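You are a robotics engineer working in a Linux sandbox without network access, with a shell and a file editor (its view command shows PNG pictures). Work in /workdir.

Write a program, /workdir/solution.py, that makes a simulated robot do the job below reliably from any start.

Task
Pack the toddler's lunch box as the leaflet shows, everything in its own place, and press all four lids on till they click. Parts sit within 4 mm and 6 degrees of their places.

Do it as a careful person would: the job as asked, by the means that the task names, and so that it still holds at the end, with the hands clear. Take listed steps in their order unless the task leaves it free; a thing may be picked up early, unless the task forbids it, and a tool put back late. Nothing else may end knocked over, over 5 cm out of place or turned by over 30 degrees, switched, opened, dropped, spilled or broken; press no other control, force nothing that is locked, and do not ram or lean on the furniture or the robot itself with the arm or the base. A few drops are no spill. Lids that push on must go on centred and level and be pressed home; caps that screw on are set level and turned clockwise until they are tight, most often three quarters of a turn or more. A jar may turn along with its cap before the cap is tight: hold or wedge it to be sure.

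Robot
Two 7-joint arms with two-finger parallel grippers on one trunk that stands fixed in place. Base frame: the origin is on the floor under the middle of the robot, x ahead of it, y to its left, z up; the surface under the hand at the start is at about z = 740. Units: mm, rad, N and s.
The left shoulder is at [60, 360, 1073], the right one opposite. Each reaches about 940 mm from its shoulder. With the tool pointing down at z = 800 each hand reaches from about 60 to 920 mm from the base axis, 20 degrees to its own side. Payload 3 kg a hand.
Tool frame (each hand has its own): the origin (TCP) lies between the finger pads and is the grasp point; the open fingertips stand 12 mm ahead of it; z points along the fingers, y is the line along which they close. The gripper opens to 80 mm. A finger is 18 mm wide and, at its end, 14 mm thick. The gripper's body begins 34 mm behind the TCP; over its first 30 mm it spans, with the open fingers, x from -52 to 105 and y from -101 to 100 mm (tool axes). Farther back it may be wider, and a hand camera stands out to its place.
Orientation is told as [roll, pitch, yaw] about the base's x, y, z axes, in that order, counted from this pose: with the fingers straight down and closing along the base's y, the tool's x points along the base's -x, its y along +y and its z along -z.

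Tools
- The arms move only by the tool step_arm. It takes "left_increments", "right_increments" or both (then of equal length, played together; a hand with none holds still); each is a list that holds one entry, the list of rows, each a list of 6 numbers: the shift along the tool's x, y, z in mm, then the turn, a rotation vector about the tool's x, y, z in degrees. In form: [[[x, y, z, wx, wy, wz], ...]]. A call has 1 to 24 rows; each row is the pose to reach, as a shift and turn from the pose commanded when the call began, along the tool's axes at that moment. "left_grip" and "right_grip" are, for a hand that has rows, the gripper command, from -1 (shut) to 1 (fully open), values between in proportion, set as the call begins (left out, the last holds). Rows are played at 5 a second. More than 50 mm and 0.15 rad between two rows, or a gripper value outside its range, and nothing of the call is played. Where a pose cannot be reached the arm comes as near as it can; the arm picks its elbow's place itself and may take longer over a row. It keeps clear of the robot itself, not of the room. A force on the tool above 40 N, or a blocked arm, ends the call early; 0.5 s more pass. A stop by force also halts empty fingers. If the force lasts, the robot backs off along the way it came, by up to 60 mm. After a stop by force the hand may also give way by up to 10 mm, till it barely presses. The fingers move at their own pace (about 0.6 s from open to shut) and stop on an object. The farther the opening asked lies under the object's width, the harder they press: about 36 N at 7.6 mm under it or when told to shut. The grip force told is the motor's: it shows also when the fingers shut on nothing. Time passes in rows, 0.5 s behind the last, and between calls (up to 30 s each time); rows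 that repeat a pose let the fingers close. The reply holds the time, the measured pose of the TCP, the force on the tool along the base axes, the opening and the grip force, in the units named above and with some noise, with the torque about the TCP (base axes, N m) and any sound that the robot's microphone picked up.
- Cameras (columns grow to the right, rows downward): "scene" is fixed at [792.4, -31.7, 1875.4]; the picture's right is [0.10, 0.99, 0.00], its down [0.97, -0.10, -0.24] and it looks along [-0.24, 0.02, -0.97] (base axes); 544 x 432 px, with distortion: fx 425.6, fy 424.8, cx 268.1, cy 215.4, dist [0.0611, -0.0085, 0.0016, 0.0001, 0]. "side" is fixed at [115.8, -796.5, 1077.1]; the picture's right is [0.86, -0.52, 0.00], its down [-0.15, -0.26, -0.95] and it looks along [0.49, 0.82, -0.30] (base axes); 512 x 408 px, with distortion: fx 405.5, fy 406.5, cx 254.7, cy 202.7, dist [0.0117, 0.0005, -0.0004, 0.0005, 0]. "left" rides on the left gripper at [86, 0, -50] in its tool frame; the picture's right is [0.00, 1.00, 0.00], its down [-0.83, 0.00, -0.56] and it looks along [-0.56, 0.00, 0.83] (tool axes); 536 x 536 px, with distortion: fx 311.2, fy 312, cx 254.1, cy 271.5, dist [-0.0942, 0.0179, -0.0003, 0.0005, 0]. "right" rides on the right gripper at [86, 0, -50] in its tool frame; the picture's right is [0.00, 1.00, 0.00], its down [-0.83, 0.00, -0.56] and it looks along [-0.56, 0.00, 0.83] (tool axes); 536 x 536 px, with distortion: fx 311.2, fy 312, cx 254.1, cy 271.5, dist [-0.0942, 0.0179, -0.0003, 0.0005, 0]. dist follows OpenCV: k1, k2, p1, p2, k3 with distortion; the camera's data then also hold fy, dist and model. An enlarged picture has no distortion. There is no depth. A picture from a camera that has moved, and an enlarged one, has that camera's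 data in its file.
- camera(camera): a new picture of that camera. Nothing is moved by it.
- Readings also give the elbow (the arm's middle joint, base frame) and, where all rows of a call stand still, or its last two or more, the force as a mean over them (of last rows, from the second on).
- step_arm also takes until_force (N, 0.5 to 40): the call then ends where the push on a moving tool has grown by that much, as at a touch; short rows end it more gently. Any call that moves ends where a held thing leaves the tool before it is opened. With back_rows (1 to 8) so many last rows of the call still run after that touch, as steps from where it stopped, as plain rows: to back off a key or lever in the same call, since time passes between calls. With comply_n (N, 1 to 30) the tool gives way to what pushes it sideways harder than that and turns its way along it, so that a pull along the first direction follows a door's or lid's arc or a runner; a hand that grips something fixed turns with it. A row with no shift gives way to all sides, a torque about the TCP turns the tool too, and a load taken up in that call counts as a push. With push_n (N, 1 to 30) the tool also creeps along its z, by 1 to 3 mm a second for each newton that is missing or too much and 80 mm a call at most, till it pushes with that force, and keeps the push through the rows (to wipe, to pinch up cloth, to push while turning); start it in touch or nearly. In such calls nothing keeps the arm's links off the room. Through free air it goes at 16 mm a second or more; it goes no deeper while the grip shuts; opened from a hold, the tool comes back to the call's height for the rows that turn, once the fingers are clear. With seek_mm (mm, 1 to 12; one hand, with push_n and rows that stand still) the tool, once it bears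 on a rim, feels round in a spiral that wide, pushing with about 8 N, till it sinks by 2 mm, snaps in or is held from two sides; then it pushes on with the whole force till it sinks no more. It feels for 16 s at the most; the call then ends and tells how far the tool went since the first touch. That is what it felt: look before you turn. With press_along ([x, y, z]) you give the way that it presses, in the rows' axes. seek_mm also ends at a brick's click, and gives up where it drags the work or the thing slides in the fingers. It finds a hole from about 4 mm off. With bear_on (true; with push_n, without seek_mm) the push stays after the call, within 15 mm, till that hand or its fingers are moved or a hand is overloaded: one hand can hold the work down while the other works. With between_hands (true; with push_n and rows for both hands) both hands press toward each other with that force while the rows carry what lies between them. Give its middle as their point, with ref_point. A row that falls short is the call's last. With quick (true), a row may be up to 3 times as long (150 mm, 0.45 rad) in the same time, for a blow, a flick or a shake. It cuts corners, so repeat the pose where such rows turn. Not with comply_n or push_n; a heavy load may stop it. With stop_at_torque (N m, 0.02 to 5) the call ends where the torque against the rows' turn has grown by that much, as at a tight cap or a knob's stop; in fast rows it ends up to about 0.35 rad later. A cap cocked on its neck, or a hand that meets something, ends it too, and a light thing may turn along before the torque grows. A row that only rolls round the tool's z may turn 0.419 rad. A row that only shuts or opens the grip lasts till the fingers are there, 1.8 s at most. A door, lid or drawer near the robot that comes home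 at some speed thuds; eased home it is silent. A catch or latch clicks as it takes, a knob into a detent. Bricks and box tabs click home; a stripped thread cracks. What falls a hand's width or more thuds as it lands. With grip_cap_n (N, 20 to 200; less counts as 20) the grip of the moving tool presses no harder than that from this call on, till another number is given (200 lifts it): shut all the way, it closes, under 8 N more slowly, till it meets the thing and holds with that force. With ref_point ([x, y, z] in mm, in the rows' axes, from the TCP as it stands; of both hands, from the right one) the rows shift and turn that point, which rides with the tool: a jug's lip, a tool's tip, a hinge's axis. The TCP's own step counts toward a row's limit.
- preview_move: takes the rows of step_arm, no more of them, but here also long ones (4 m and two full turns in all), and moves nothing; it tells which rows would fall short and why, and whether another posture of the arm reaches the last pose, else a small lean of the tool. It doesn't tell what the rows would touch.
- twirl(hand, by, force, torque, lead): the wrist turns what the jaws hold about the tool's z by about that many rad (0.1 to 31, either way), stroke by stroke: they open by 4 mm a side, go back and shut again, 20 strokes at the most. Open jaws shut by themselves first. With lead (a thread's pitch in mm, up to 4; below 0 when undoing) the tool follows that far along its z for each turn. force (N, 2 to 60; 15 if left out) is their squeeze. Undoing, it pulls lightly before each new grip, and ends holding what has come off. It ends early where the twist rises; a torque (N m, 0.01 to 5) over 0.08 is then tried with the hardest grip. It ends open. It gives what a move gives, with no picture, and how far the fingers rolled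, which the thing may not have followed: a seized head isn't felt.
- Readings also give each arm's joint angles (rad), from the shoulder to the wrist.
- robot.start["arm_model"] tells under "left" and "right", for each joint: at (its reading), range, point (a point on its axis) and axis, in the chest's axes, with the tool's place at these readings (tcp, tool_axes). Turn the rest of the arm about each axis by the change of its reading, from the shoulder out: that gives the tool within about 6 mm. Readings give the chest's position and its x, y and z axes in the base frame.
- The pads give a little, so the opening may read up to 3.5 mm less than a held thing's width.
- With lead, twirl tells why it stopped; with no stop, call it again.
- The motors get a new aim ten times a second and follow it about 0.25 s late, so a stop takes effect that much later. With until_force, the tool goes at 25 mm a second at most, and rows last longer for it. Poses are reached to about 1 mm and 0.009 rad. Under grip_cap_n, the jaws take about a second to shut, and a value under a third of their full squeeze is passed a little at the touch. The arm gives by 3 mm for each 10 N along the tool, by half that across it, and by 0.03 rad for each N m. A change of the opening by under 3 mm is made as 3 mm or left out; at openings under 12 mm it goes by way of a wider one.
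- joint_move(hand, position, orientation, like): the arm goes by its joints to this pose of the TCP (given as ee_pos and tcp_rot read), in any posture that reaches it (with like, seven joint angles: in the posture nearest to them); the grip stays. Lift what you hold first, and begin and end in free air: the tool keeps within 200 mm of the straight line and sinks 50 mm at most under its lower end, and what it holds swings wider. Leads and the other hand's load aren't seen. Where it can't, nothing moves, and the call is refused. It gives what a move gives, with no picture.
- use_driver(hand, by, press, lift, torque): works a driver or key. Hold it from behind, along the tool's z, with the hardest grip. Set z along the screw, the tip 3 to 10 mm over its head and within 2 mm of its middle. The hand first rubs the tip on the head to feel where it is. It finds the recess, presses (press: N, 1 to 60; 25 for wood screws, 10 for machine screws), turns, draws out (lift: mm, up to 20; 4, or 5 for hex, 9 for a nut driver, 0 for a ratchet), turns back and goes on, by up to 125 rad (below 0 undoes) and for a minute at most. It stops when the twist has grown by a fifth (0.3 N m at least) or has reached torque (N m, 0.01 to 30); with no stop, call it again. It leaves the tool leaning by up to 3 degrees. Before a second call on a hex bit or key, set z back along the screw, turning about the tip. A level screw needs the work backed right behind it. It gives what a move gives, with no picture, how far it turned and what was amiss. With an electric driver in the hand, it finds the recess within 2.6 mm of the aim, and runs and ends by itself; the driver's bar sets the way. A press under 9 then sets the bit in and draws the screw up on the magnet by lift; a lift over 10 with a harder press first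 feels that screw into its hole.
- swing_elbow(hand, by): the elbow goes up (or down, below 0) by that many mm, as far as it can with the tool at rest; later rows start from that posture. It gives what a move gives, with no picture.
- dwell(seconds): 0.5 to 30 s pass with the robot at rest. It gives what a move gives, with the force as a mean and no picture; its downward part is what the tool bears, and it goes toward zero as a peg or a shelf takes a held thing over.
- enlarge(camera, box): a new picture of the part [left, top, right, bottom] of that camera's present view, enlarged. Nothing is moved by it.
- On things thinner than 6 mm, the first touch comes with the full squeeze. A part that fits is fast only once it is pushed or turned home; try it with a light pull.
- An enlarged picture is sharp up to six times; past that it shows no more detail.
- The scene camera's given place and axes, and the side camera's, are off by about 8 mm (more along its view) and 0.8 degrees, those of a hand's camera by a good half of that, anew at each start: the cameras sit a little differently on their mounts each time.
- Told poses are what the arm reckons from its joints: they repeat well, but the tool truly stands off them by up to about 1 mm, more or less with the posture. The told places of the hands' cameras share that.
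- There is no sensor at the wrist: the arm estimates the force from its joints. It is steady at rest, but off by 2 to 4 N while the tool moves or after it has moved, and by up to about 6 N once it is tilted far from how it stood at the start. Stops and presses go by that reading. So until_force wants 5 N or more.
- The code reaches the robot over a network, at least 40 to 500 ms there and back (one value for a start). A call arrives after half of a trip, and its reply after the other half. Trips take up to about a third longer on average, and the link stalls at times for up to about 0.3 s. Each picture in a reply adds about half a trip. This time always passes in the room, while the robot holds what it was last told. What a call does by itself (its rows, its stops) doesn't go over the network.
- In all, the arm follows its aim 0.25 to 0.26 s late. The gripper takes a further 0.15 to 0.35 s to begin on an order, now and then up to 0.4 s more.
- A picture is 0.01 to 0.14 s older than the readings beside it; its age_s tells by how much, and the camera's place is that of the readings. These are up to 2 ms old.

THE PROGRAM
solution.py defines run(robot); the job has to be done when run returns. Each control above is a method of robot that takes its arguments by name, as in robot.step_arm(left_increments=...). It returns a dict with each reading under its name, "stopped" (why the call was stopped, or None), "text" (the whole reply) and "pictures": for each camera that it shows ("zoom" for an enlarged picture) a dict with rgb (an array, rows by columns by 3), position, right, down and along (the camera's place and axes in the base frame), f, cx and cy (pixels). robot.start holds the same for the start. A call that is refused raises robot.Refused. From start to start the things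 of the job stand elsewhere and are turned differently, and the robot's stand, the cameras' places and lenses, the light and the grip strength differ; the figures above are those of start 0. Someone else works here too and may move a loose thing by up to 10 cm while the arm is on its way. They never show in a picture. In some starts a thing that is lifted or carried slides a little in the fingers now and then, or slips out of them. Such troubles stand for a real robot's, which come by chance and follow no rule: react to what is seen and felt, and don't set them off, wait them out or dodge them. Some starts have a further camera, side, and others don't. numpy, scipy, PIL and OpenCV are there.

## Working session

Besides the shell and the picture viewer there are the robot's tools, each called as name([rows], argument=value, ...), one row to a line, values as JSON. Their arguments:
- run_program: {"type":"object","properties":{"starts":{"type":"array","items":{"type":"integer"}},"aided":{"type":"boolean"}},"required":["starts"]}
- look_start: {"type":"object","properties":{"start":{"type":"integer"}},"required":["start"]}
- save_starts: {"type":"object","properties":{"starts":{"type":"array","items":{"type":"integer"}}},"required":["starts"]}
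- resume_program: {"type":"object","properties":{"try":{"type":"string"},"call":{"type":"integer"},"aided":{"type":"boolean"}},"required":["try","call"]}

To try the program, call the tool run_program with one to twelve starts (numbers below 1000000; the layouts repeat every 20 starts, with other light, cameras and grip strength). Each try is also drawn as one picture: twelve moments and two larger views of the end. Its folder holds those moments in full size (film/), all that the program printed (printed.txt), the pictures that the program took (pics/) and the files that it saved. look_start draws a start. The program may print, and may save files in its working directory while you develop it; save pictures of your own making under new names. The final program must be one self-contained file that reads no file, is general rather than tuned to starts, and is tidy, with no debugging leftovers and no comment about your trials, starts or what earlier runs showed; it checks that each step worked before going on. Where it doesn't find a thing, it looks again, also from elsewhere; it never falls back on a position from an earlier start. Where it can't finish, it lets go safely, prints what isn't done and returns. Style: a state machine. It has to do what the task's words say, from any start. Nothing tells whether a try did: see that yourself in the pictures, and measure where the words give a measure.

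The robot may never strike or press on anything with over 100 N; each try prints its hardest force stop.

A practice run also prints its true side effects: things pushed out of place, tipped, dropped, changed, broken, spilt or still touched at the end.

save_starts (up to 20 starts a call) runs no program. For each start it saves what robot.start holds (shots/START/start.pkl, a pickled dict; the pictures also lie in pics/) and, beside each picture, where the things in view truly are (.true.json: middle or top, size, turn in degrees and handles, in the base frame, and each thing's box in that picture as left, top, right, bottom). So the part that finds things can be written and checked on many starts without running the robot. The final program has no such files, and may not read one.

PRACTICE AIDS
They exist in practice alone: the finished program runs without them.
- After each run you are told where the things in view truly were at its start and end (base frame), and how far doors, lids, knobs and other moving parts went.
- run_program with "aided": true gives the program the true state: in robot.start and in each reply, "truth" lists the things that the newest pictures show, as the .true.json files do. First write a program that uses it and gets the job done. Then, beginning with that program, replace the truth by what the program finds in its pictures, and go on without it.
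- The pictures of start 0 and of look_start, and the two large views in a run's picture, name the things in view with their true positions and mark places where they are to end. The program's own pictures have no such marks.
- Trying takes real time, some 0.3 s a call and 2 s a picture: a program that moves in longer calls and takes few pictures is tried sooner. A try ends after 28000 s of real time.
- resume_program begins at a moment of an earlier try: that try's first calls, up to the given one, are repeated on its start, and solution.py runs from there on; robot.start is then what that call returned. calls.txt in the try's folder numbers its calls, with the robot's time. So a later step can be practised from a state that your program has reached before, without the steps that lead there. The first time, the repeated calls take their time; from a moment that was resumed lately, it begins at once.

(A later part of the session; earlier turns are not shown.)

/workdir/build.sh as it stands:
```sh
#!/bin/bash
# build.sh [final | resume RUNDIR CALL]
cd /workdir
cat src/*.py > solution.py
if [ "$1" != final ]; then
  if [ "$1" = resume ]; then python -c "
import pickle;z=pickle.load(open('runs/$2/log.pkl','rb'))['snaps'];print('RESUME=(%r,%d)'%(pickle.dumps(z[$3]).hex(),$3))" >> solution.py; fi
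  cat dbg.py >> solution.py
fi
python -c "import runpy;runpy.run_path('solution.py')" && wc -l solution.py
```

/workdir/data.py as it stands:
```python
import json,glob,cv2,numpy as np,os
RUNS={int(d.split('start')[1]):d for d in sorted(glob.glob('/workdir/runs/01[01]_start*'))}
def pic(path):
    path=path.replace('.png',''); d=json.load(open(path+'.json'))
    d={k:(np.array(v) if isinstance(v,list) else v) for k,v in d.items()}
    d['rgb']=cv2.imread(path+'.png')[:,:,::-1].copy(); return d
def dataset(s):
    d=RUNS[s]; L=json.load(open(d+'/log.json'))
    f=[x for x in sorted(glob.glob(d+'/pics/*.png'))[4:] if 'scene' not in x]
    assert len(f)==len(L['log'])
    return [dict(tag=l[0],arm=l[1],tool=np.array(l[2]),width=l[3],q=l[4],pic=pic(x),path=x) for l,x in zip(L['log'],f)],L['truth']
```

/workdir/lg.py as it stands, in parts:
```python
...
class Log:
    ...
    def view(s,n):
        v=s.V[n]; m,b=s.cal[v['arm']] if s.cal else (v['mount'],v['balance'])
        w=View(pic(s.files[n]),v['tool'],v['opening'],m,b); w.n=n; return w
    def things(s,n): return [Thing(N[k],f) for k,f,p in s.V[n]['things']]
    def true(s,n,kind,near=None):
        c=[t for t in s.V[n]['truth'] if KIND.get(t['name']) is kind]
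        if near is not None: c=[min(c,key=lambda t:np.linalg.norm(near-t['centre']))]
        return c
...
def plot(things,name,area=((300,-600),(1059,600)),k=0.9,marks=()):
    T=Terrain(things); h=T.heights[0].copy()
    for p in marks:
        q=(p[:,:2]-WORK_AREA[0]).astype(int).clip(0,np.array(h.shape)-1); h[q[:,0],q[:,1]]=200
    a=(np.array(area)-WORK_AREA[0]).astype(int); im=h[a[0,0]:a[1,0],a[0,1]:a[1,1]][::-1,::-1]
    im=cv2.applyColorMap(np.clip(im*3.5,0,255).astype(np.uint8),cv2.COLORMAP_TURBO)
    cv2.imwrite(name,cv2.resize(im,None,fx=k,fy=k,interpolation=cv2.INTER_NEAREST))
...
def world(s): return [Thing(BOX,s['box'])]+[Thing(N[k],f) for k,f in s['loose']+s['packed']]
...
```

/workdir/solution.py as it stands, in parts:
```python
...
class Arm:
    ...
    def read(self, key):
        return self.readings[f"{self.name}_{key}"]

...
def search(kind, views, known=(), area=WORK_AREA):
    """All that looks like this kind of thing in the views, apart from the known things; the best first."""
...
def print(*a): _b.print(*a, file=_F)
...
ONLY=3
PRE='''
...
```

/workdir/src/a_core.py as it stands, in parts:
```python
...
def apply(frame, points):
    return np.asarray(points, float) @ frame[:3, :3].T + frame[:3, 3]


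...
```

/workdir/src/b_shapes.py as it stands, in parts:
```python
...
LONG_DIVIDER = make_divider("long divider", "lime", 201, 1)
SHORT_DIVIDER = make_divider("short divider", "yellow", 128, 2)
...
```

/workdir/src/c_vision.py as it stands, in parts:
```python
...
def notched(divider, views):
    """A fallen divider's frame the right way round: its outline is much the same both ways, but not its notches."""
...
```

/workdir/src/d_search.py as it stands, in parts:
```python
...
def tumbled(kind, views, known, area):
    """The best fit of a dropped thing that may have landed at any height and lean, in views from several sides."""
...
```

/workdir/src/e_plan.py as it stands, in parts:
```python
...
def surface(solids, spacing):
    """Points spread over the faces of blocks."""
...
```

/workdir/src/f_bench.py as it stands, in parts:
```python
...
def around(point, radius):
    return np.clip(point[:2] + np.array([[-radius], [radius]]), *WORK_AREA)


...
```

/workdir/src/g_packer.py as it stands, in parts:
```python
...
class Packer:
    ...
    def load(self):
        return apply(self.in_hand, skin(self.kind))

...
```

run_program(starts=[360,361,362,363,364,365,366,367,368,369], aided=true)

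```text
start 360: the program ran to its end; ended at 620 s after 293 calls; force stops 1, the hardest at 40 N; side effects: none; picture: runs/076_start360/film.png
truly, at the start (base frame, mm): lunch box middle [645.0, 50.0, 768.0], turned -90.0 degrees; long divider middle [792.0, 332.0, 764.0], turned -90.0 degrees; short divider middle [720.0, 332.0, 764.0], turned -90.0 degrees; short divider middle [756.0, 332.0, 764.0], turned -90.0 degrees; purple snack pot middle [623.0, -436.0, 759.0], turned -27.0 degrees; green snack pot middle [502.0, -125.0, 759.0], turned -134.0 degrees; orange snack pot middle [596.0, -131.0, 759.0], turned 84.0 degrees; sandwich square middle [634.0, 326.0, 761.0], turned 79.0 degrees; rice cake middle [474.0, 323.0, 748.0], turned 3.0 degrees; sandwich square middle [820.0, 151.0, 751.0], turned -89.0 degrees; rice cake middle [937.0, 374.0, 748.0], turned -171.0 degrees; mini muffin middle [637.0, 507.0, 765.0], turned 100.0 degrees; ice pack middle [828.0, 42.0, 763.0], turned 57.0 degrees; chunky spoon middle [485.0, 190.0, 748.0], turned -11.0 degrees; chunky fork middle [498.0, 59.0, 748.0], turned 54.0 degrees; snack pot lid middle [518.0, -432.0, 745.0], turned -78.0 degrees
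truly, at the end (base frame, mm): lunch box middle [646.0, 50.0, 768.0], turned -90.0 degrees; long divider middle [628.0, 65.0, 762.0], turned -90.0 degrees; short divider middle [628.0, 30.0, 762.0], turned 0.0 degrees; short divider middle [732.0, 198.0, 742.0], turned -39.0 degrees; purple snack pot middle [623.0, -436.0, 759.0], turned -27.0 degrees; green snack pot middle [502.0, -125.0, 759.0], turned -134.0 degrees; orange snack pot middle [596.0, -131.0, 759.0], turned 84.0 degrees; sandwich square middle [635.0, 329.0, 761.0], turned 79.0 degrees; rice cake middle [474.0, 323.0, 748.0], turned 3.0 degrees; sandwich square middle [820.0, 151.0, 751.0], turned -89.0 degrees; rice cake middle [937.0, 374.0, 748.0], turned -171.0 degrees; mini muffin middle [637.0, 509.0, 766.0], turned 102.0 degrees; ice pack middle [828.0, 42.0, 763.0], turned 57.0 degrees; chunky spoon middle [485.0, 190.0, 748.0], turned -11.0 degrees; chunky fork middle [498.0, 59.0, 748.0], turned 54.0 degrees; snack pot lid middle [518.0, -432.0, 745.0], turned -78.0 degrees

start 361: the program ran to its end; ended at 472 s after 177 calls; force stops 0; side effects: none; picture: runs/076_start361/film.png
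truly, at the start (base frame, mm): lunch box middle [695.0, -50.0, 768.0], turned -90.0 degrees; long divider middle [867.0, 199.0, 764.0], turned -106.0 degrees; short divider middle [798.0, 219.0, 764.0], turned -106.0 degrees; short divider middle [832.0, 209.0, 764.0], turned -106.0 degrees; purple snack pot middle [539.0, -540.0, 759.0], turned -179.0 degrees; green snack pot middle [835.0, -196.0, 759.0], turned 104.0 degrees; orange snack pot middle [663.0, -268.0, 759.0], turned 121.0 degrees; sandwich square middle [712.0, 427.0, 751.0], turned 60.0 degrees; rice cake middle [565.0, 125.0, 758.0], turned 150.0 degrees; sandwich square middle [589.0, 379.0, 758.0], turned -144.0 degrees; rice cake middle [578.0, 242.0, 758.0], turned -120.0 degrees; mini muffin middle [655.0, 239.0, 770.0], turned -88.0 degrees; ice pack middle [855.0, 24.0, 763.0], turned 176.0 degrees; chunky spoon middle [538.0, 13.0, 748.0], turned 91.0 degrees; chunky fork middle [543.0, -129.0, 748.0], turned 132.0 degrees; snack pot lid middle [546.0, -259.0, 745.0], turned -91.0 degrees
truly, at the end (base frame, mm): lunch box middle [695.0, -50.0, 768.0], turned -90.0 degrees; long divider middle [796.0, 115.0, 785.0], turned -99.0 degrees; short divider middle [799.0, 219.0, 764.0], turned -106.0 degrees; short divider middle [835.0, 209.0, 764.0], turned -106.0 degrees; purple snack pot middle [539.0, -540.0, 759.0], turned -179.0 degrees; green snack pot middle [835.0, -196.0, 759.0], turned 104.0 degrees; orange snack pot middle [663.0, -268.0, 759.0], turned 121.0 degrees; sandwich square middle [712.0, 427.0, 751.0], turned 60.0 degrees; rice cake middle [565.0, 125.0, 758.0], turned 150.0 degrees; sandwich square middle [589.0, 379.0, 758.0], turned -144.0 degrees; rice cake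 middle [578.0, 242.0, 758.0], turned -120.0 degrees; mini muffin middle [655.0, 239.0, 770.0], turned -88.0 degrees; ice pack middle [855.0, 24.0, 763.0], turned 176.0 degrees; chunky spoon middle [538.0, 13.0, 748.0], turned 91.0 degrees; chunky fork middle [543.0, -129.0, 748.0], turned 132.0 degrees; snack pot lid middle [546.0, -259.0, 745.0], turned -91.0 degrees

start 362: the program ran to its end; ended at 626 s after 263 calls; force stops 0; side effects: none; picture: runs/076_start362/film.png
truly, at the start (base frame, mm): lunch box middle [709.0, -116.0, 768.0], turned -83.0 degrees; long divider middle [796.0, 190.0, 764.0], turned -90.0 degrees; short divider middle [724.0, 190.0, 764.0], turned -90.0 degrees; short divider middle [760.0, 190.0, 764.0], turned -90.0 degrees; purple snack pot middle [581.0, -411.0, 759.0], turned 105.0 degrees; green snack pot middle [559.0, -571.0, 759.0], turned -133.0 degrees; orange snack pot middle [592.0, -299.0, 759.0], turned -82.0 degrees; sandwich square middle [632.0, 90.0, 759.0], turned 160.0 degrees; rice cake middle [437.0, 232.0, 748.0], turned -138.0 degrees; sandwich square middle [657.0, 365.0, 757.0], turned -98.0 degrees; rice cake middle [873.0, 170.0, 748.0], turned -147.0 degrees; mini muffin middle [530.0, 170.0, 770.0], turned -127.0 degrees; ice pack middle [782.0, 63.0, 763.0], turned 179.0 degrees; chunky spoon middle [527.0, -114.0, 748.0], turned 139.0 degrees; chunky fork middle [507.0, -206.0, 748.0], turned 16.0 degrees; snack pot lid middle [496.0, -288.0, 745.0], turned 75.0 degrees
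truly, at the end (base frame, mm): lunch box middle [710.0, -116.0, 768.0], turned -83.0 degrees; long divider middle [691.0, -104.0, 762.0], turned -83.0 degrees; short divider middle [741.0, 32.0, 742.0], turned 2.0 degrees; short divider middle [695.0, -138.0, 762.0], turned 7.0 degrees; purple snack pot middle [581.0, -411.0, 759.0], turned 105.0 degrees; green snack pot middle [559.0, -571.0, 759.0], turned -133.0 degrees; orange snack pot middle [592.0, -299.0, 759.0], turned -82.0 degrees; sandwich square middle [632.0, 90.0, 759.0], turned 160.0 degrees; rice cake middle [437.0, 232.0, 748.0], turned -138.0 degrees; sandwich square middle [657.0, 365.0, 757.0], turned -98.0 degrees; rice cake middle [873.0, 170.0, 748.0], turned -147.0 degrees; mini muffin middle [530.0, 170.0, 770.0], turned -127.0 degrees; ice pack middle [782.0, 63.0, 763.0], turned 179.0 degrees; chunky spoon middle [527.0, -114.0, 748.0], turned 139.0 degrees; chunky fork middle [507.0, -206.0, 748.0], turned 16.0 degrees; snack pot lid middle [496.0, -288.0, 745.0], turned 75.0 degrees

start 363: the program ran to its end; ended at 501 s after 191 calls; force stops 0; side effects: none; picture: runs/076_start363/film.png
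truly, at the start (base frame, mm): lunch box middle [645.0, -50.0, 768.0], turned -90.0 degrees; long divider middle [845.0, 220.0, 764.0], turned -89.0 degrees; short divider middle [773.0, 218.0, 764.0], turned -89.0 degrees; short divider middle [809.0, 219.0, 764.0], turned -89.0 degrees; purple snack pot middle [508.0, -258.0, 759.0], turned -78.0 degrees; green snack pot middle [560.0, -378.0, 759.0], turned -61.0 degrees; orange snack pot middle [597.0, -272.0, 759.0], turned -96.0 degrees; sandwich square middle [605.0, 449.0, 751.0], turned 128.0 degrees; rice cake middle [490.0, 172.0, 754.0], turned 69.0 degrees; sandwich square middle [488.0, 99.0, 756.0], turned -172.0 degrees; rice cake middle [593.0, 257.0, 758.0], turned 103.0 degrees; mini muffin middle [472.0, 272.0, 762.0], turned 46.0 degrees; ice pack middle [825.0, 58.0, 763.0], turned -2.0 degrees; chunky spoon middle [482.0, -19.0, 748.0], turned -40.0 degrees; chunky fork middle [513.0, -134.0, 748.0], turned -85.0 degrees; snack pot lid middle [818.0, -101.0, 745.0], turned -143.0 degrees
truly, at the end (base frame, mm): lunch box middle [644.0, -50.0, 768.0], turned -90.0 degrees; long divider middle [626.0, -36.0, 762.0], turned -90.0 degrees; short divider middle [626.0, -70.0, 762.0], turned -180.0 degrees; short divider middle [626.0, -1.0, 762.0], turned 0.0 degrees; purple snack pot middle [508.0, -258.0, 759.0], turned -78.0 degrees; green snack pot middle [560.0, -378.0, 759.0], turned -61.0 degrees; orange snack pot middle [597.0, -272.0, 759.0], turned -96.0 degrees; sandwich square middle [605.0, 449.0, 751.0], turned 128.0 degrees; rice cake middle [490.0, 172.0, 754.0], turned 69.0 degrees; sandwich square middle [488.0, 99.0, 756.0], turned -172.0 degrees; rice cake middle [593.0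, 257.0, 758.0], turned 103.0 degrees; mini muffin middle [472.0, 272.0, 762.0], turned 46.0 degrees; ice pack middle [826.0, 58.0, 763.0], turned -1.0 degrees; chunky spoon middle [482.0, -19.0, 748.0], turned -40.0 degrees; chunky fork middle [513.0, -134.0, 748.0], turned -85.0 degrees; snack pot lid middle [818.0, -101.0, 745.0], turned -143.0 degrees

start 364: the program ran to its end; ended at 814 s after 383 calls; force stops 0; side effects: divider on the floor; picture: runs/076_start364/film.png
truly, at the start (base frame, mm): lunch box middle [644.0, 8.0, 768.0], turned -94.0 degrees; long divider middle [791.0, 270.0, 764.0], turned -93.0 degrees; short divider middle [719.0, 274.0, 764.0], turned -93.0 degrees; short divider middle [755.0, 272.0, 764.0], turned -93.0 degrees; purple snack pot middle [604.0, -299.0, 759.0], turned 125.0 degrees; green snack pot middle [614.0, -403.0, 759.0], turned -75.0 degrees; orange snack pot middle [573.0, -189.0, 759.0], turned 66.0 degrees; sandwich square middle [497.0, 367.0, 760.0], turned -69.0 degrees; rice cake middle [596.0, 237.0, 758.0], turned -46.0 degrees; sandwich square middle [481.0, 250.0, 756.0], turned -66.0 degrees; rice cake middle [688.0, 456.0, 748.0], turned -180.0 degrees; mini muffin middle [895.0, 303.0, 760.0], turned 145.0 degrees; ice pack middle [830.0, 33.0, 763.0], turned -66.0 degrees; chunky spoon middle [466.0, 90.0, 748.0], turned -95.0 degrees; chunky fork middle [504.0, -35.0, 748.0], turned -82.0 degrees; snack pot lid middle [480.0, -172.0, 745.0], turned 180.0 degrees
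truly, at the end (base frame, mm): lunch box middle [645.0, 8.0, 768.0], turned -94.0 degrees; long divider middle [629.0, 23.0, 762.0], turned -94.0 degrees; short divider middle [333.0, -98.0, 2.0], turned 15.0 degrees; short divider middle [627.0, -11.0, 762.0], turned -4.0 degrees; purple snack pot middle [604.0, -299.0, 759.0], turned 125.0 degrees; green snack pot middle [614.0, -403.0, 759.0], turned -75.0 degrees; orange snack pot middle [573.0, -189.0, 759.0], turned 66.0 degrees; sandwich square middle [496.0, 366.0, 760.0], turned -70.0 degrees; rice cake middle [596.0, 237.0, 758.0], turned -46.0 degrees; sandwich square middle [481.0, 250.0, 756.0], turned -66.0 degrees; rice cake middle [688.0, 456.0, 748.0], turned -180.0 degrees; mini muffin middle [895.0, 303.0, 760.0], turned 145.0 degrees; ice pack middle [830.0, 33.0, 763.0], turned -66.0 degrees; chunky spoon middle [466.0, 90.0, 748.0], turned -95.0 degrees; chunky fork middle [504.0, -35.0, 748.0], turned -82.0 degrees; snack pot lid middle [480.0, -172.0, 745.0], turned 180.0 degrees

start 365: the program ran to its end; ended at 491 s after 174 calls; force stops 0; side effects: none; picture: runs/076_start365/film.png
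truly, at the start (base frame, mm): lunch box middle [645.0, 0.0, 768.0], turned -90.0 degrees; long divider middle [802.0, 223.0, 764.0], turned -87.0 degrees; short divider middle [730.0, 220.0, 764.0], turned -87.0 degrees; short divider middle [766.0, 222.0, 764.0], turned -87.0 degrees; purple snack pot middle [639.0, -207.0, 759.0], turned -45.0 degrees; green snack pot middle [571.0, -376.0, 759.0], turned -4.0 degrees; orange snack pot middle [560.0, -285.0, 759.0], turned -171.0 degrees; sandwich square middle [866.0, 373.0, 751.0], turned -168.0 degrees; rice cake middle [629.0, 423.0, 753.0], turned -22.0 degrees; sandwich square middle [469.0, 189.0, 751.0], turned -28.0 degrees; rice cake middle [475.0, 313.0, 748.0], turned -77.0 degrees; mini muffin middle [598.0, 520.0, 760.0], turned -150.0 degrees; ice pack middle [816.0, -33.0, 763.0], turned -142.0 degrees; chunky spoon middle [484.0, 64.0, 748.0], turned -111.0 degrees; chunky fork middle [491.0, -49.0, 748.0], turned -142.0 degrees; snack pot lid middle [553.0, -179.0, 745.0], turned 166.0 degrees
truly, at the end (base frame, mm): lunch box middle [645.0, 0.0, 768.0], turned -90.0 degrees; long divider middle [694.0, 233.0, 745.0], turned -92.0 degrees; short divider middle [731.0, 220.0, 764.0], turned -88.0 degrees; short divider middle [767.0, 222.0, 764.0], turned -88.0 degrees; purple snack pot middle [639.0, -207.0, 759.0], turned -45.0 degrees; green snack pot middle [571.0, -376.0, 759.0], turned -4.0 degrees; orange snack pot middle [560.0, -285.0, 759.0], turned -171.0 degrees; sandwich square middle [866.0, 373.0, 751.0], turned -168.0 degrees; rice cake middle [629.0, 423.0, 753.0], turned -22.0 degrees; sandwich square middle [469.0, 189.0, 751.0], turned -28.0 degrees; rice cake middle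 [475.0, 313.0, 748.0], turned -77.0 degrees; mini muffin middle [598.0, 520.0, 760.0], turned -150.0 degrees; ice pack middle [816.0, -33.0, 763.0], turned -142.0 degrees; chunky spoon middle [484.0, 64.0, 748.0], turned -111.0 degrees; chunky fork middle [491.0, -49.0, 748.0], turned -142.0 degrees; snack pot lid middle [553.0, -179.0, 745.0], turned 166.0 degrees

start 366: the program ran to its end; ended at 366 s after 175 calls; force stops 0; side effects: none; picture: runs/076_start366/film.png
truly, at the start (base frame, mm): lunch box middle [684.0, 46.0, 768.0], turned -90.0 degrees; long divider middle [839.0, 342.0, 764.0], turned -88.0 degrees; short divider middle [767.0, 340.0, 764.0], turned -88.0 degrees; short divider middle [803.0, 341.0, 764.0], turned -88.0 degrees; purple snack pot middle [641.0, -229.0, 759.0], turned -92.0 degrees; green snack pot middle [645.0, -339.0, 759.0], turned 130.0 degrees; orange snack pot middle [717.0, -123.0, 759.0], turned -83.0 degrees; sandwich square middle [641.0, 541.0, 751.0], turned 122.0 degrees; rice cake middle [564.0, 285.0, 758.0], turned 170.0 degrees; sandwich square middle [789.0, 211.0, 751.0], turned 97.0 degrees; rice cake middle [853.0, 78.0, 748.0], turned 104.0 degrees; mini muffin middle [670.0, 187.0, 763.0], turned 171.0 degrees; ice pack middle [847.0, -35.0, 763.0], turned -140.0 degrees; chunky spoon middle [529.0, 155.0, 748.0], turned -38.0 degrees; chunky fork middle [552.0, -28.0, 748.0], turned -106.0 degrees; snack pot lid middle [642.0, -127.0, 745.0], turned -86.0 degrees
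truly, at the end (base frame, mm): lunch box middle [685.0, 47.0, 768.0], turned -90.0 degrees; long divider middle [667.0, 62.0, 762.0], turned -90.0 degrees; short divider middle [667.0, 27.0, 762.0], turned 0.0 degrees; short divider middle [668.0, 96.0, 762.0], turned 179.0 degrees; purple snack pot middle [641.0, -229.0, 759.0], turned -92.0 degrees; green snack pot middle [645.0, -339.0, 759.0], turned 130.0 degrees; orange snack pot middle [717.0, -123.0, 759.0], turned -83.0 degrees; sandwich square middle [641.0, 541.0, 751.0], turned 122.0 degrees; rice cake middle [564.0, 285.0, 758.0], turned 170.0 degrees; sandwich square middle [789.0, 211.0, 751.0], turned 97.0 degrees; rice cake middle [853.0, 78.0, 748.0], turned 104.0 degrees; mini muffin middle [673.0, 188.0, 762.0], turned 169.0 degrees; ice pack middle [847.0, -35.0, 763.0], turned -140.0 degrees; chunky spoon middle [529.0, 155.0, 748.0], turned -38.0 degrees; chunky fork middle [552.0, -28.0, 748.0], turned -106.0 degrees; snack pot lid middle [642.0, -127.0, 745.0], turned -86.0 degrees

start 367: the program ran to its end; ended at 488 s after 186 calls; force stops 0; side effects: none; picture: runs/076_start367/film.png
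truly, at the start (base frame, mm): lunch box middle [702.0, 32.0, 768.0], turned -87.0 degrees; long divider middle [844.0, 327.0, 764.0], turned -88.0 degrees; short divider middle [772.0, 325.0, 764.0], turned -88.0 degrees; short divider middle [808.0, 326.0, 764.0], turned -88.0 degrees; purple snack pot middle [549.0, -348.0, 759.0], turned -64.0 degrees; green snack pot middle [641.0, -328.0, 759.0], turned -177.0 degrees; orange snack pot middle [650.0, -139.0, 759.0], turned 4.0 degrees; sandwich square middle [518.0, 327.0, 751.0], turned -157.0 degrees; rice cake middle [611.0, 262.0, 758.0], turned -9.0 degrees; sandwich square middle [564.0, 513.0, 751.0], turned -101.0 degrees; rice cake middle [792.0, 491.0, 748.0], turned -72.0 degrees; mini muffin middle [933.0, 300.0, 760.0], turned -94.0 degrees; ice pack middle [853.0, 29.0, 763.0], turned -114.0 degrees; chunky spoon middle [545.0, 108.0, 748.0], turned 119.0 degrees; chunky fork middle [519.0, -43.0, 748.0], turned 109.0 degrees; snack pot lid middle [537.0, -146.0, 745.0], turned 97.0 degrees
truly, at the end (base frame, mm): lunch box middle [702.0, 30.0, 768.0], turned -87.0 degrees; long divider middle [684.0, 44.0, 762.0], turned -87.0 degrees; short divider middle [686.0, 10.0, 762.0], turned -178.0 degrees; short divider middle [683.0, 79.0, 762.0], turned -177.0 degrees; purple snack pot middle [549.0, -348.0, 759.0], turned -64.0 degrees; green snack pot middle [641.0, -328.0, 759.0], turned -177.0 degrees; orange snack pot middle [650.0, -139.0, 759.0], turned 4.0 degrees; sandwich square middle [518.0, 327.0, 751.0], turned -157.0 degrees; rice cake middle [611.0, 262.0, 758.0], turned -9.0 degrees; sandwich square middle [564.0, 513.0, 751.0], turned -101.0 degrees; rice cake middle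 [792.0, 491.0, 748.0], turned -72.0 degrees; mini muffin middle [933.0, 300.0, 760.0], turned -94.0 degrees; ice pack middle [853.0, 29.0, 763.0], turned -114.0 degrees; chunky spoon middle [545.0, 108.0, 748.0], turned 119.0 degrees; chunky fork middle [519.0, -43.0, 748.0], turned 109.0 degrees; snack pot lid middle [537.0, -146.0, 745.0], turned 97.0 degrees

start 368: the program ran to its end; ended at 629 s after 279 calls; force stops 0; side effects: none; picture: runs/076_start368/film.png
truly, at the start (base frame, mm): lunch box middle [524.0, 64.0, 768.0], turned -87.0 degrees; long divider middle [635.0, 296.0, 764.0], turned -89.0 degrees; short divider middle [563.0, 295.0, 764.0], turned -89.0 degrees; short divider middle [599.0, 296.0, 764.0], turned -89.0 degrees; purple snack pot middle [448.0, -260.0, 759.0], turned -93.0 degrees; green snack pot middle [450.0, -339.0, 759.0], turned -14.0 degrees; orange snack pot middle [462.0, -127.0, 759.0], turned -80.0 degrees; sandwich square middle [396.0, 476.0, 760.0], turned -170.0 degrees; rice cake middle [803.0, 373.0, 748.0], turned -135.0 degrees; sandwich square middle [426.0, 372.0, 761.0], turned -147.0 degrees; rice cake middle [583.0, 519.0, 748.0], turned -2.0 degrees; mini muffin middle [327.0, 277.0, 760.0], turned 101.0 degrees; ice pack middle [663.0, 54.0, 763.0], turned -103.0 degrees; chunky spoon middle [364.0, 117.0, 748.0], turned 88.0 degrees; chunky fork middle [317.0, -16.0, 748.0], turned -85.0 degrees; snack pot lid middle [346.0, -143.0, 745.0], turned -100.0 degrees
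truly, at the end (base frame, mm): lunch box middle [484.0, 62.0, 768.0], turned -87.0 degrees; long divider middle [465.0, 75.0, 762.0], turned -87.0 degrees; short divider middle [559.0, 206.0, 748.0], turned 0.0 degrees; short divider middle [467.0, 41.0, 762.0], turned 4.0 degrees; purple snack pot middle [448.0, -260.0, 759.0], turned -93.0 degrees; green snack pot middle [450.0, -339.0, 759.0], turned -14.0 degrees; orange snack pot middle [462.0, -127.0, 759.0], turned -80.0 degrees; sandwich square middle [396.0, 477.0, 759.0], turned -170.0 degrees; rice cake middle [803.0, 373.0, 748.0], turned -135.0 degrees; sandwich square middle [426.0, 372.0, 761.0], turned -147.0 degrees; rice cake middle [583.0, 519.0, 748.0], turned -2.0 degrees; mini muffin middle [327.0, 277.0, 760.0], turned 101.0 degrees; ice pack middle [663.0, 54.0, 763.0], turned -103.0 degrees; chunky spoon middle [364.0, 117.0, 748.0], turned 88.0 degrees; chunky fork middle [317.0, -16.0, 748.0], turned -85.0 degrees; snack pot lid middle [346.0, -143.0, 745.0], turned -100.0 degrees

start 369: the program ran to its end; ended at 618 s after 234 calls; force stops 0; side effects: none; picture: runs/076_start369/film.png
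truly, at the start (base frame, mm): lunch box middle [594.0, -94.0, 768.0], turned -87.0 degrees; long divider middle [765.0, 179.0, 764.0], turned -66.0 degrees; short divider middle [700.0, 150.0, 764.0], turned -66.0 degrees; short divider middle [732.0, 165.0, 764.0], turned -66.0 degrees; purple snack pot middle [601.0, -426.0, 759.0], turned -51.0 degrees; green snack pot middle [505.0, -567.0, 759.0], turned -164.0 degrees; orange snack pot middle [611.0, -272.0, 759.0], turned 31.0 degrees; sandwich square middle [441.0, 289.0, 758.0], turned -142.0 degrees; rice cake middle [432.0, 193.0, 754.0], turned 151.0 degrees; sandwich square middle [670.0, 349.0, 751.0], turned 34.0 degrees; rice cake middle [570.0, 179.0, 758.0], turned -96.0 degrees; mini muffin middle [469.0, 74.0, 770.0], turned 76.0 degrees; ice pack middle [757.0, -166.0, 763.0], turned 145.0 degrees; chunky spoon middle [440.0, -28.0, 748.0], turned -93.0 degrees; chunky fork middle [465.0, -178.0, 748.0], turned -91.0 degrees; snack pot lid middle [481.0, -296.0, 745.0], turned -76.0 degrees
truly, at the end (base frame, mm): lunch box middle [595.0, -95.0, 768.0], turned -87.0 degrees; long divider middle [576.0, -81.0, 762.0], turned -87.0 degrees; short divider middle [616.0, -57.0, 746.0], turned -91.0 degrees; short divider middle [578.0, -115.0, 765.0], turned -177.0 degrees; purple snack pot middle [601.0, -426.0, 759.0], turned -51.0 degrees; green snack pot middle [505.0, -567.0, 759.0], turned -164.0 degrees; orange snack pot middle [611.0, -272.0, 759.0], turned 31.0 degrees; sandwich square middle [441.0, 289.0, 758.0], turned -142.0 degrees; rice cake middle [432.0, 193.0, 754.0], turned 151.0 degrees; sandwich square middle [670.0, 349.0, 751.0], turned 34.0 degrees; rice cake middle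 [570.0, 179.0, 758.0], turned -96.0 degrees; mini muffin middle [469.0, 74.0, 770.0], turned 76.0 degrees; ice pack middle [757.0, -166.0, 763.0], turned 145.0 degrees; chunky spoon middle [440.0, -28.0, 748.0], turned -93.0 degrees; chunky fork middle [465.0, -178.0, 748.0], turned -91.0 degrees; snack pot lid middle [481.0, -296.0, 745.0], turned -76.0 degrees
```

```bash
cd /workdir; python - <<'E'
import glob,re,collections,os
c=collections.Counter(); n=0; seen=set(); det=[]
for d in sorted(glob.glob('runs/0[3-7]*')):
    f=d+'/dbg.txt' if os.path.exists(d+'/dbg.txt') else d+'/printed.txt'
    if not os.path.exists(f): continue
    src=open(d+'/solution.py').read()
    if re.search(r'^(PRE|RESUME|ONLY|HOOK)=',src,re.M): continue
    n+=1
    for l in open(f):
        if not l.startswith(' ') and re.search('left the tool|slipped out|did not come up',l):
            k=l.split(':')[0]; key=(d,k)
            if key not in seen: seen.add(key); c[k]+=1; det.append((k,d))
print(n,c); print([x for x in det if 'divider' in x[0] or 'ice' in x[0] or 'box lid' in x[0]])
E
```

```text
150 Counter({'pot lid': 12, 'fork': 10, 'spoon': 8, 'ice pack': 8, 'orange pot': 6, 'sandwich': 6, 'green pot': 5, 'short divider': 5, 'purple pot': 5, 'box lid': 4, 'muffin': 3, 'rice cake': 3})
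[('ice pack', 'runs/031_start75'), ('ice pack', 'runs/036_start89'), ('ice pack', 'runs/036_start91'), ('ice pack', 'runs/036_start92'), ('ice pack', 'runs/036_start94'), ('rice cake', 'runs/043_start135'), ('short divider', 'runs/045_start204'), ('short divider', 'runs/045_start205'), ('short divider', 'runs/045_start207'), ('box lid', 'runs/056_start199'), ('rice cake', 'runs/058_start230'), ('rice cake', 'runs/059_start243'), ('box lid', 'runs/061_start266'), ('box lid', 'runs/061_start268'), ('ice pack', 'runs/065_start324'), ('short divider', 'runs/066_start409'), ('ice pack', 'runs/067_start410'), ('ice pack', 'runs/067_start414'), ('short divider', 'runs/067_start416'), ('box lid', 'runs/067_start416')]
```

```bash
cd /workdir; for s in 360 361 362 365 368 369; do echo == $s; grep -v '^     #\|relocate\|follow_box\|close_in\|load_in\|calibrate\|mounts\|grasp #\|lower #\|measure\|seek_dropped\|RECOVER\|FIND\|CHECK' runs/076_start$s/dbg.txt | cut -c1-170 | awk '/none that a hand/{print; exit} {print}' | tail -9; done; grep -B3 -A3 'limit at 40' runs/076_start360/dbg.txt | cut -c1-200
```

```text
== 360
  plan left c55 at[594.7 421.3 751.9] pick t0 c11 o55 l5.9 g(52,p90) place z1037 fall0 VIA [ 460.    0. 1020.] 
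long divider: the jaws did not get hold of it
  plan left c55 at[594.6 420.9 751.7] pick t0 c11 o55 l6.0 g(52,p90) place z1037 fall0 VIA [ 460.    0. 1020.] 
  HANDED right [ 484.   -41.8 1048.4] w3.4/43.3
  plan left c2 at[758.2 331.9 764.1] pick t0 c1 o23 l0.0 g(-19,p0) place z774 fall0  
short divider: emulated drop 0.58 at [658.1 137.8 858.1]
  SEEK [(array([721.7, 331.6, 764. ]), 's0.97', False, 'err[ 0.7  0.6 -0. ] y-0.5 t0/0'), (array([733.7, 197.8, 742.4]), 's0.97', True, 'err[ 1.7 -0.2  0.4] y-0.3 t92/90'
  plan left c2 at[721.7 331.6 764. ] pick t0 c1 o23 l0.0 g(-19,p0) place z774 fall0  
short divider: there is none that a hand can take
== 361
  plan left c33 at[865.  200.  763.9] pick t9 c33 o18 l0.0 g(0,p0) place z774 fall0  
long divider: emulated drop 0.55 at [742.8  45.8 863. ]
  SEEK [(array([789.9, 111.4, 767.1]), 's0.57', True, 'err[ -6.1  -3.6 -17.9] y12.4 t110/44')] find
  plan left c6 at[789.9 111.4 767.1] pick t6 c4 o54 l0.0 g(-4,p107) place z772 fall0 VIA [638.9 176.9 778.9] PINCH
  plan left c41 at[792.6 114.  766.3] pick t22 c27 o49 l1.7 g(-4,p107) place z798 fall19 VIA [642.3 146.2 810.1] PINCH
long divider: there is none that a hand can take
== 362
long divider: emulated drop 0.50 at [732.6  15.9 861.7]
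  SEEK [(array([758.7, 111.2, 790. ]), 's0.90', True, 'err[ 0.7 -0.8  1. ] y-5.1 t67/70')] find
  plan right c79 at[758.7 111.2 790. ] pick t25 c26 o50 l0.0 g(-85,p90) place z1037 fall0 VIA [ 460.    0. 1020.] 
  HANDED left [ 477.2    9.2 1055.6] w3.4/35.8
  plan left c6 at[725.7 190.3 764.2] pick t0 c1 o23 l0.0 g(-42,p0) place z774 fall0  
short divider: emulated drop 0.54 at [679.4  -2.2 861.1]
  SEEK [(array([761.9, 190.2, 764. ]), 's0.67', False, 'err[ 4.9 -0.8  0. ] y0.1 t0/0'), (array([743. ,  32.1, 741.8]), 's0.87', np.False_, 'err[ 2.   0.1 -0.2] y0.4 t90/
  plan left c6 at[761.9 190.2 764. ] pick t0 c1 o23 l0.0 g(-42,p0) place z774 fall0  
short divider: there is none that a hand can take
== 365
  plan left c1 at[803.  221.8 764. ] pick t0 c1 o23 l0.0 g(0,p0) place z774 fall0  
long divider: emulated drop 0.60 at [671.5  69.7 861.1]
  SEEK [(array([694.3, 231.4, 745.4]), 's0.97', True, 'err[ 0.3 -1.6  0.4] y0.4 t107/100')] find
long divider: there is none that a hand can take
== 368
  plan left c1 at[634.4 297.2 764.1] pick t0 c1 o23 l0.0 g(0,p0) place z774 fall0  
long divider: emulated drop 0.86 at [505.7  75.7 861.8]
  SEEK [(array([543.6, 109. , 790.1]), 's0.82', True, 'err[-0.4  2.  -0.9] y-0.3 t18/18')] find
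  plan right c6 at[543.6 109.  790.1] pick t18 c6 o23 l0.0 g(0,p0) place z774 fall0  
  plan left c2 at[562.4 296.4 764.1] pick t0 c1 o23 l0.0 g(-19,p0) place z774 fall0  
short divider: emulated drop 0.63 at [505.6 110.2 857.5]
  SEEK [(array([598.5, 297. , 764.1]), 's0.90', False, 'err[2.5 0.  0.1] y-0.3 t0/0'), (array([557.4, 213.4, 748.3]), 's0.96', True, 'err[-1.6  1.4 -0.7] y1.9 t72/76')] f
  plan left c2 at[598.5 297.  764.1] pick t0 c1 o23 l0.0 g(-19,p0) place z774 fall0  
short divider: there is none that a hand can take
== 369
  plan left c0 at[767.3 178.7 764. ] pick t0 c0 o23 l0.0 g(0,p0) place z774 fall0  
long divider: emulated drop 0.48 at [659.8  35.1 862. ]
  SEEK [(array([670.9,  81.9, 742.2]), 's0.97', True, 'err[ 1.9 -0.1  0.2] y-0.2 t93/90')] find
  plan left c75 at[670.9  81.9 742.2] pick t3 c31 o45 l7.1 g(52,p90) place z1037 fall0 VIA [ 460.    0. 1020.] 
  HANDED right [ 485.8  -40.5 1049.1] w3.2/41.1
  plan left c2 at[700.4 151.6 763.9] pick t0 c0 o23 l0.0 g(-19,p0) place z774 fall0  
short divider: emulated drop 0.75 at [607.5 -80.6 857.4]
  SEEK [(array([734.5, 164.2, 764. ]), 's0.88', False, 'err[ 1.5 -0.8  0. ] y-0.1 t0/0'), (array([617.3, -56.8, 746.6]), 's0.99', True, 'err[ 2.3 -0.8  0.6] y0.0 t85/90')
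short divider: there is none that a hand can take
    relocate long divider v78 s0.97 n119 d[ 0.1 -0.  -0.1] a0.0 err[ 1.8 -0.7 -0.3] y-0.0 t90/90
    close_in long divider v80 s0.98 n108 d[-0.2 -0.4 -0. ] a0.0 err[ 1.6 -1.1 -0.3] y-0.1 t90/90
     #83 l [543.  421.6 762.3] F[-0.7 -1.9  0.3] w54.9/0.0 row 4 (left hand): the force on the tool changed by as much as w 
     #84 l [543.2 421.2 764.4] F[ 1.3  0.  -1.4] w40.9/4.2 row 1 (left hand): the force on the tool passed its limit at 40  
long divider: the jaws did not get hold of it
RECOVER long divider #90 t201 cpu45 j3 0.1 0.2
FIND long divider #92 t204 cpu45 j3 0.1 0.2
```

```bash
cd /workdir; cat > q8.py <<'E'
from lg import *
cases=pickle.load(open('flat.pkl','rb'))[:5]
for d in ('076_start360','076_start361','076_start362','076_start365','076_start368','076_start369'):
    L=Log(d); txt=open(L.d+'/dbg.txt').read().split('\n')
    k=next(i for i,l in enumerate(txt) if 'none that a hand' in l); f=[l for l in txt[:k] if l.startswith('FIND')][-1]; n=int(f.split('#')[1].split()[0])
    kind=LONG_DIVIDER if 'long' in txt[k] else SHORT_DIVIDER
    c=[(m,x) for m in L.V if m<=n+12 for x in L.things(m) if x.kind is kind and x.overturned]
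    s=L.snaps[n]; W=[x for x in world(s) if not(x.kind is kind and x.overturned)]
    if c: t=c[-1][1]
    else:
        ns=[m for m,v in L.V.items() if v['state']=='seek_dropped' and m<=n][-3:]; V=[L.view(m) for m in ns]
        tr=[x for x in L.true(ns[-1],kind) if x['tilt']>40][0]
        t=tumbled(kind,V,L.things(ns[-1]),around(np.array(tr['centre']),150)); t.frame=notched(t,V)
    print(d,n,t.middle,t.frame[:3,0],t.roll,t.leans)
    W=W+[t]
    cases.append((d,[(x.kind.name,x.frame) for x in W],s['todo']))
    plot(W,'/tmp/p%d.png'%(len(cases)-5),area=((380,-450),(1000,450)),k=0.6,marks=[apply(t.frame,surface(t.kind.solids,1))])
pickle.dump(cases,open('flat2.pkl','wb'))
ims=[cv2.imread('/tmp/p%d.png'%i) for i in (1,2,3,4,5,6)]
cv2.imwrite('a.png',np.vstack([np.hstack(ims[i:i+2]) for i in (0,2,4)]))
E
rm a.png; python q8.py
```

```text
076_start360 169 [733.7 197.8 742.4] [-0.8  0.6  0. ] 1.5707963267948966 False
076_start361 54 [792.6 114.  766.3] [-0.2 -1.   0.2] 1.5707963267948966 True
076_start362 134 [743.   32.1 741.8] [1. 0. 0.] 1.5707963267948966 False
076_start365 54 [694.3 231.4 745.4] [-0. -1.  0.] 1.5707963267948966 True
076_start368 122 [557.4 213.4 748.3] [-1.   0.1  0. ] 1.5707963267948966 True
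076_start369 108 [617.3 -56.8 746.6] [-0. -1.  0.] 1.5707963267948966 True
```

View /workdir/a.png

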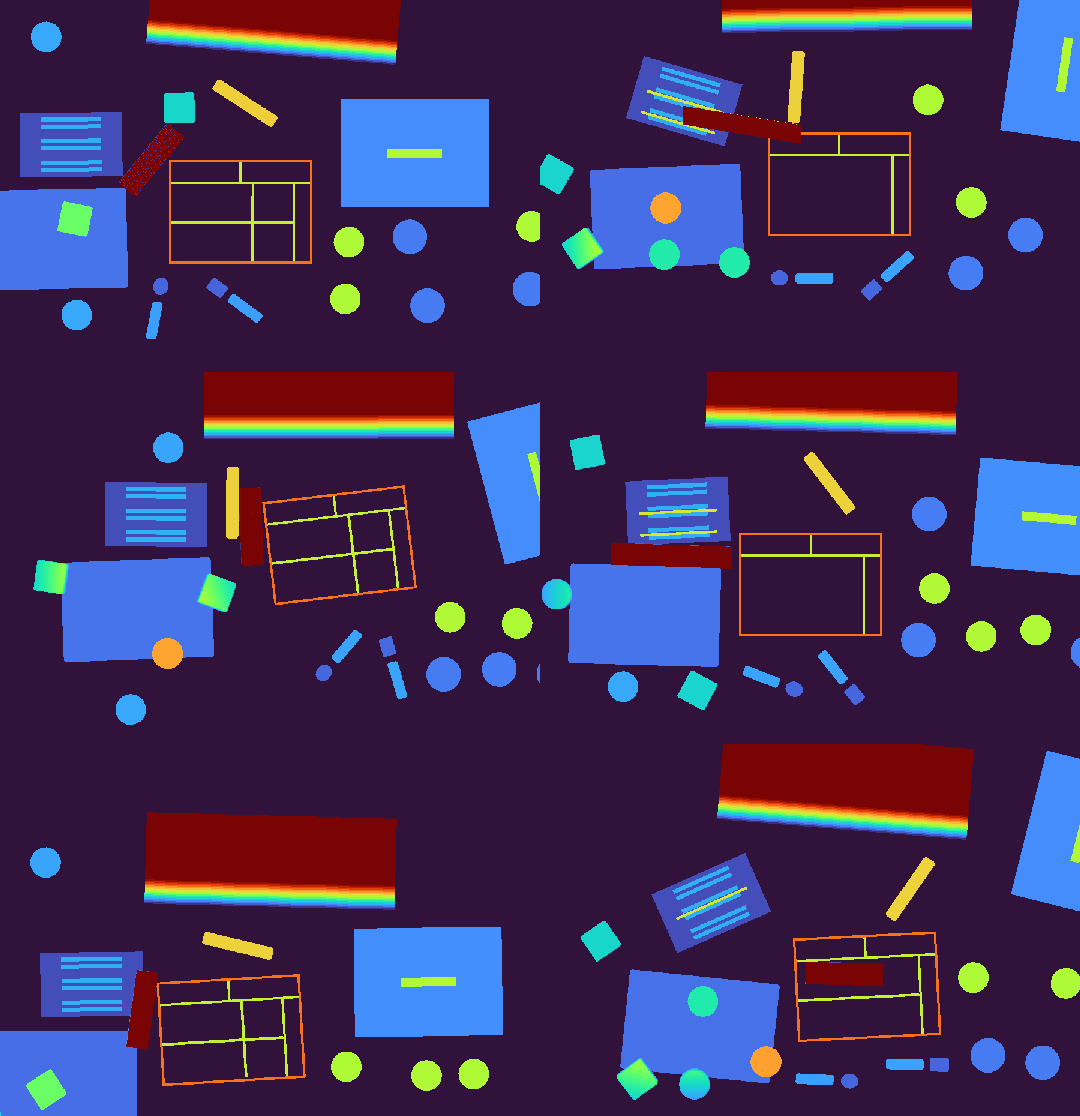

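```bash
cd /workdir; ./build.sh
```

```text
2389 solution.py
```

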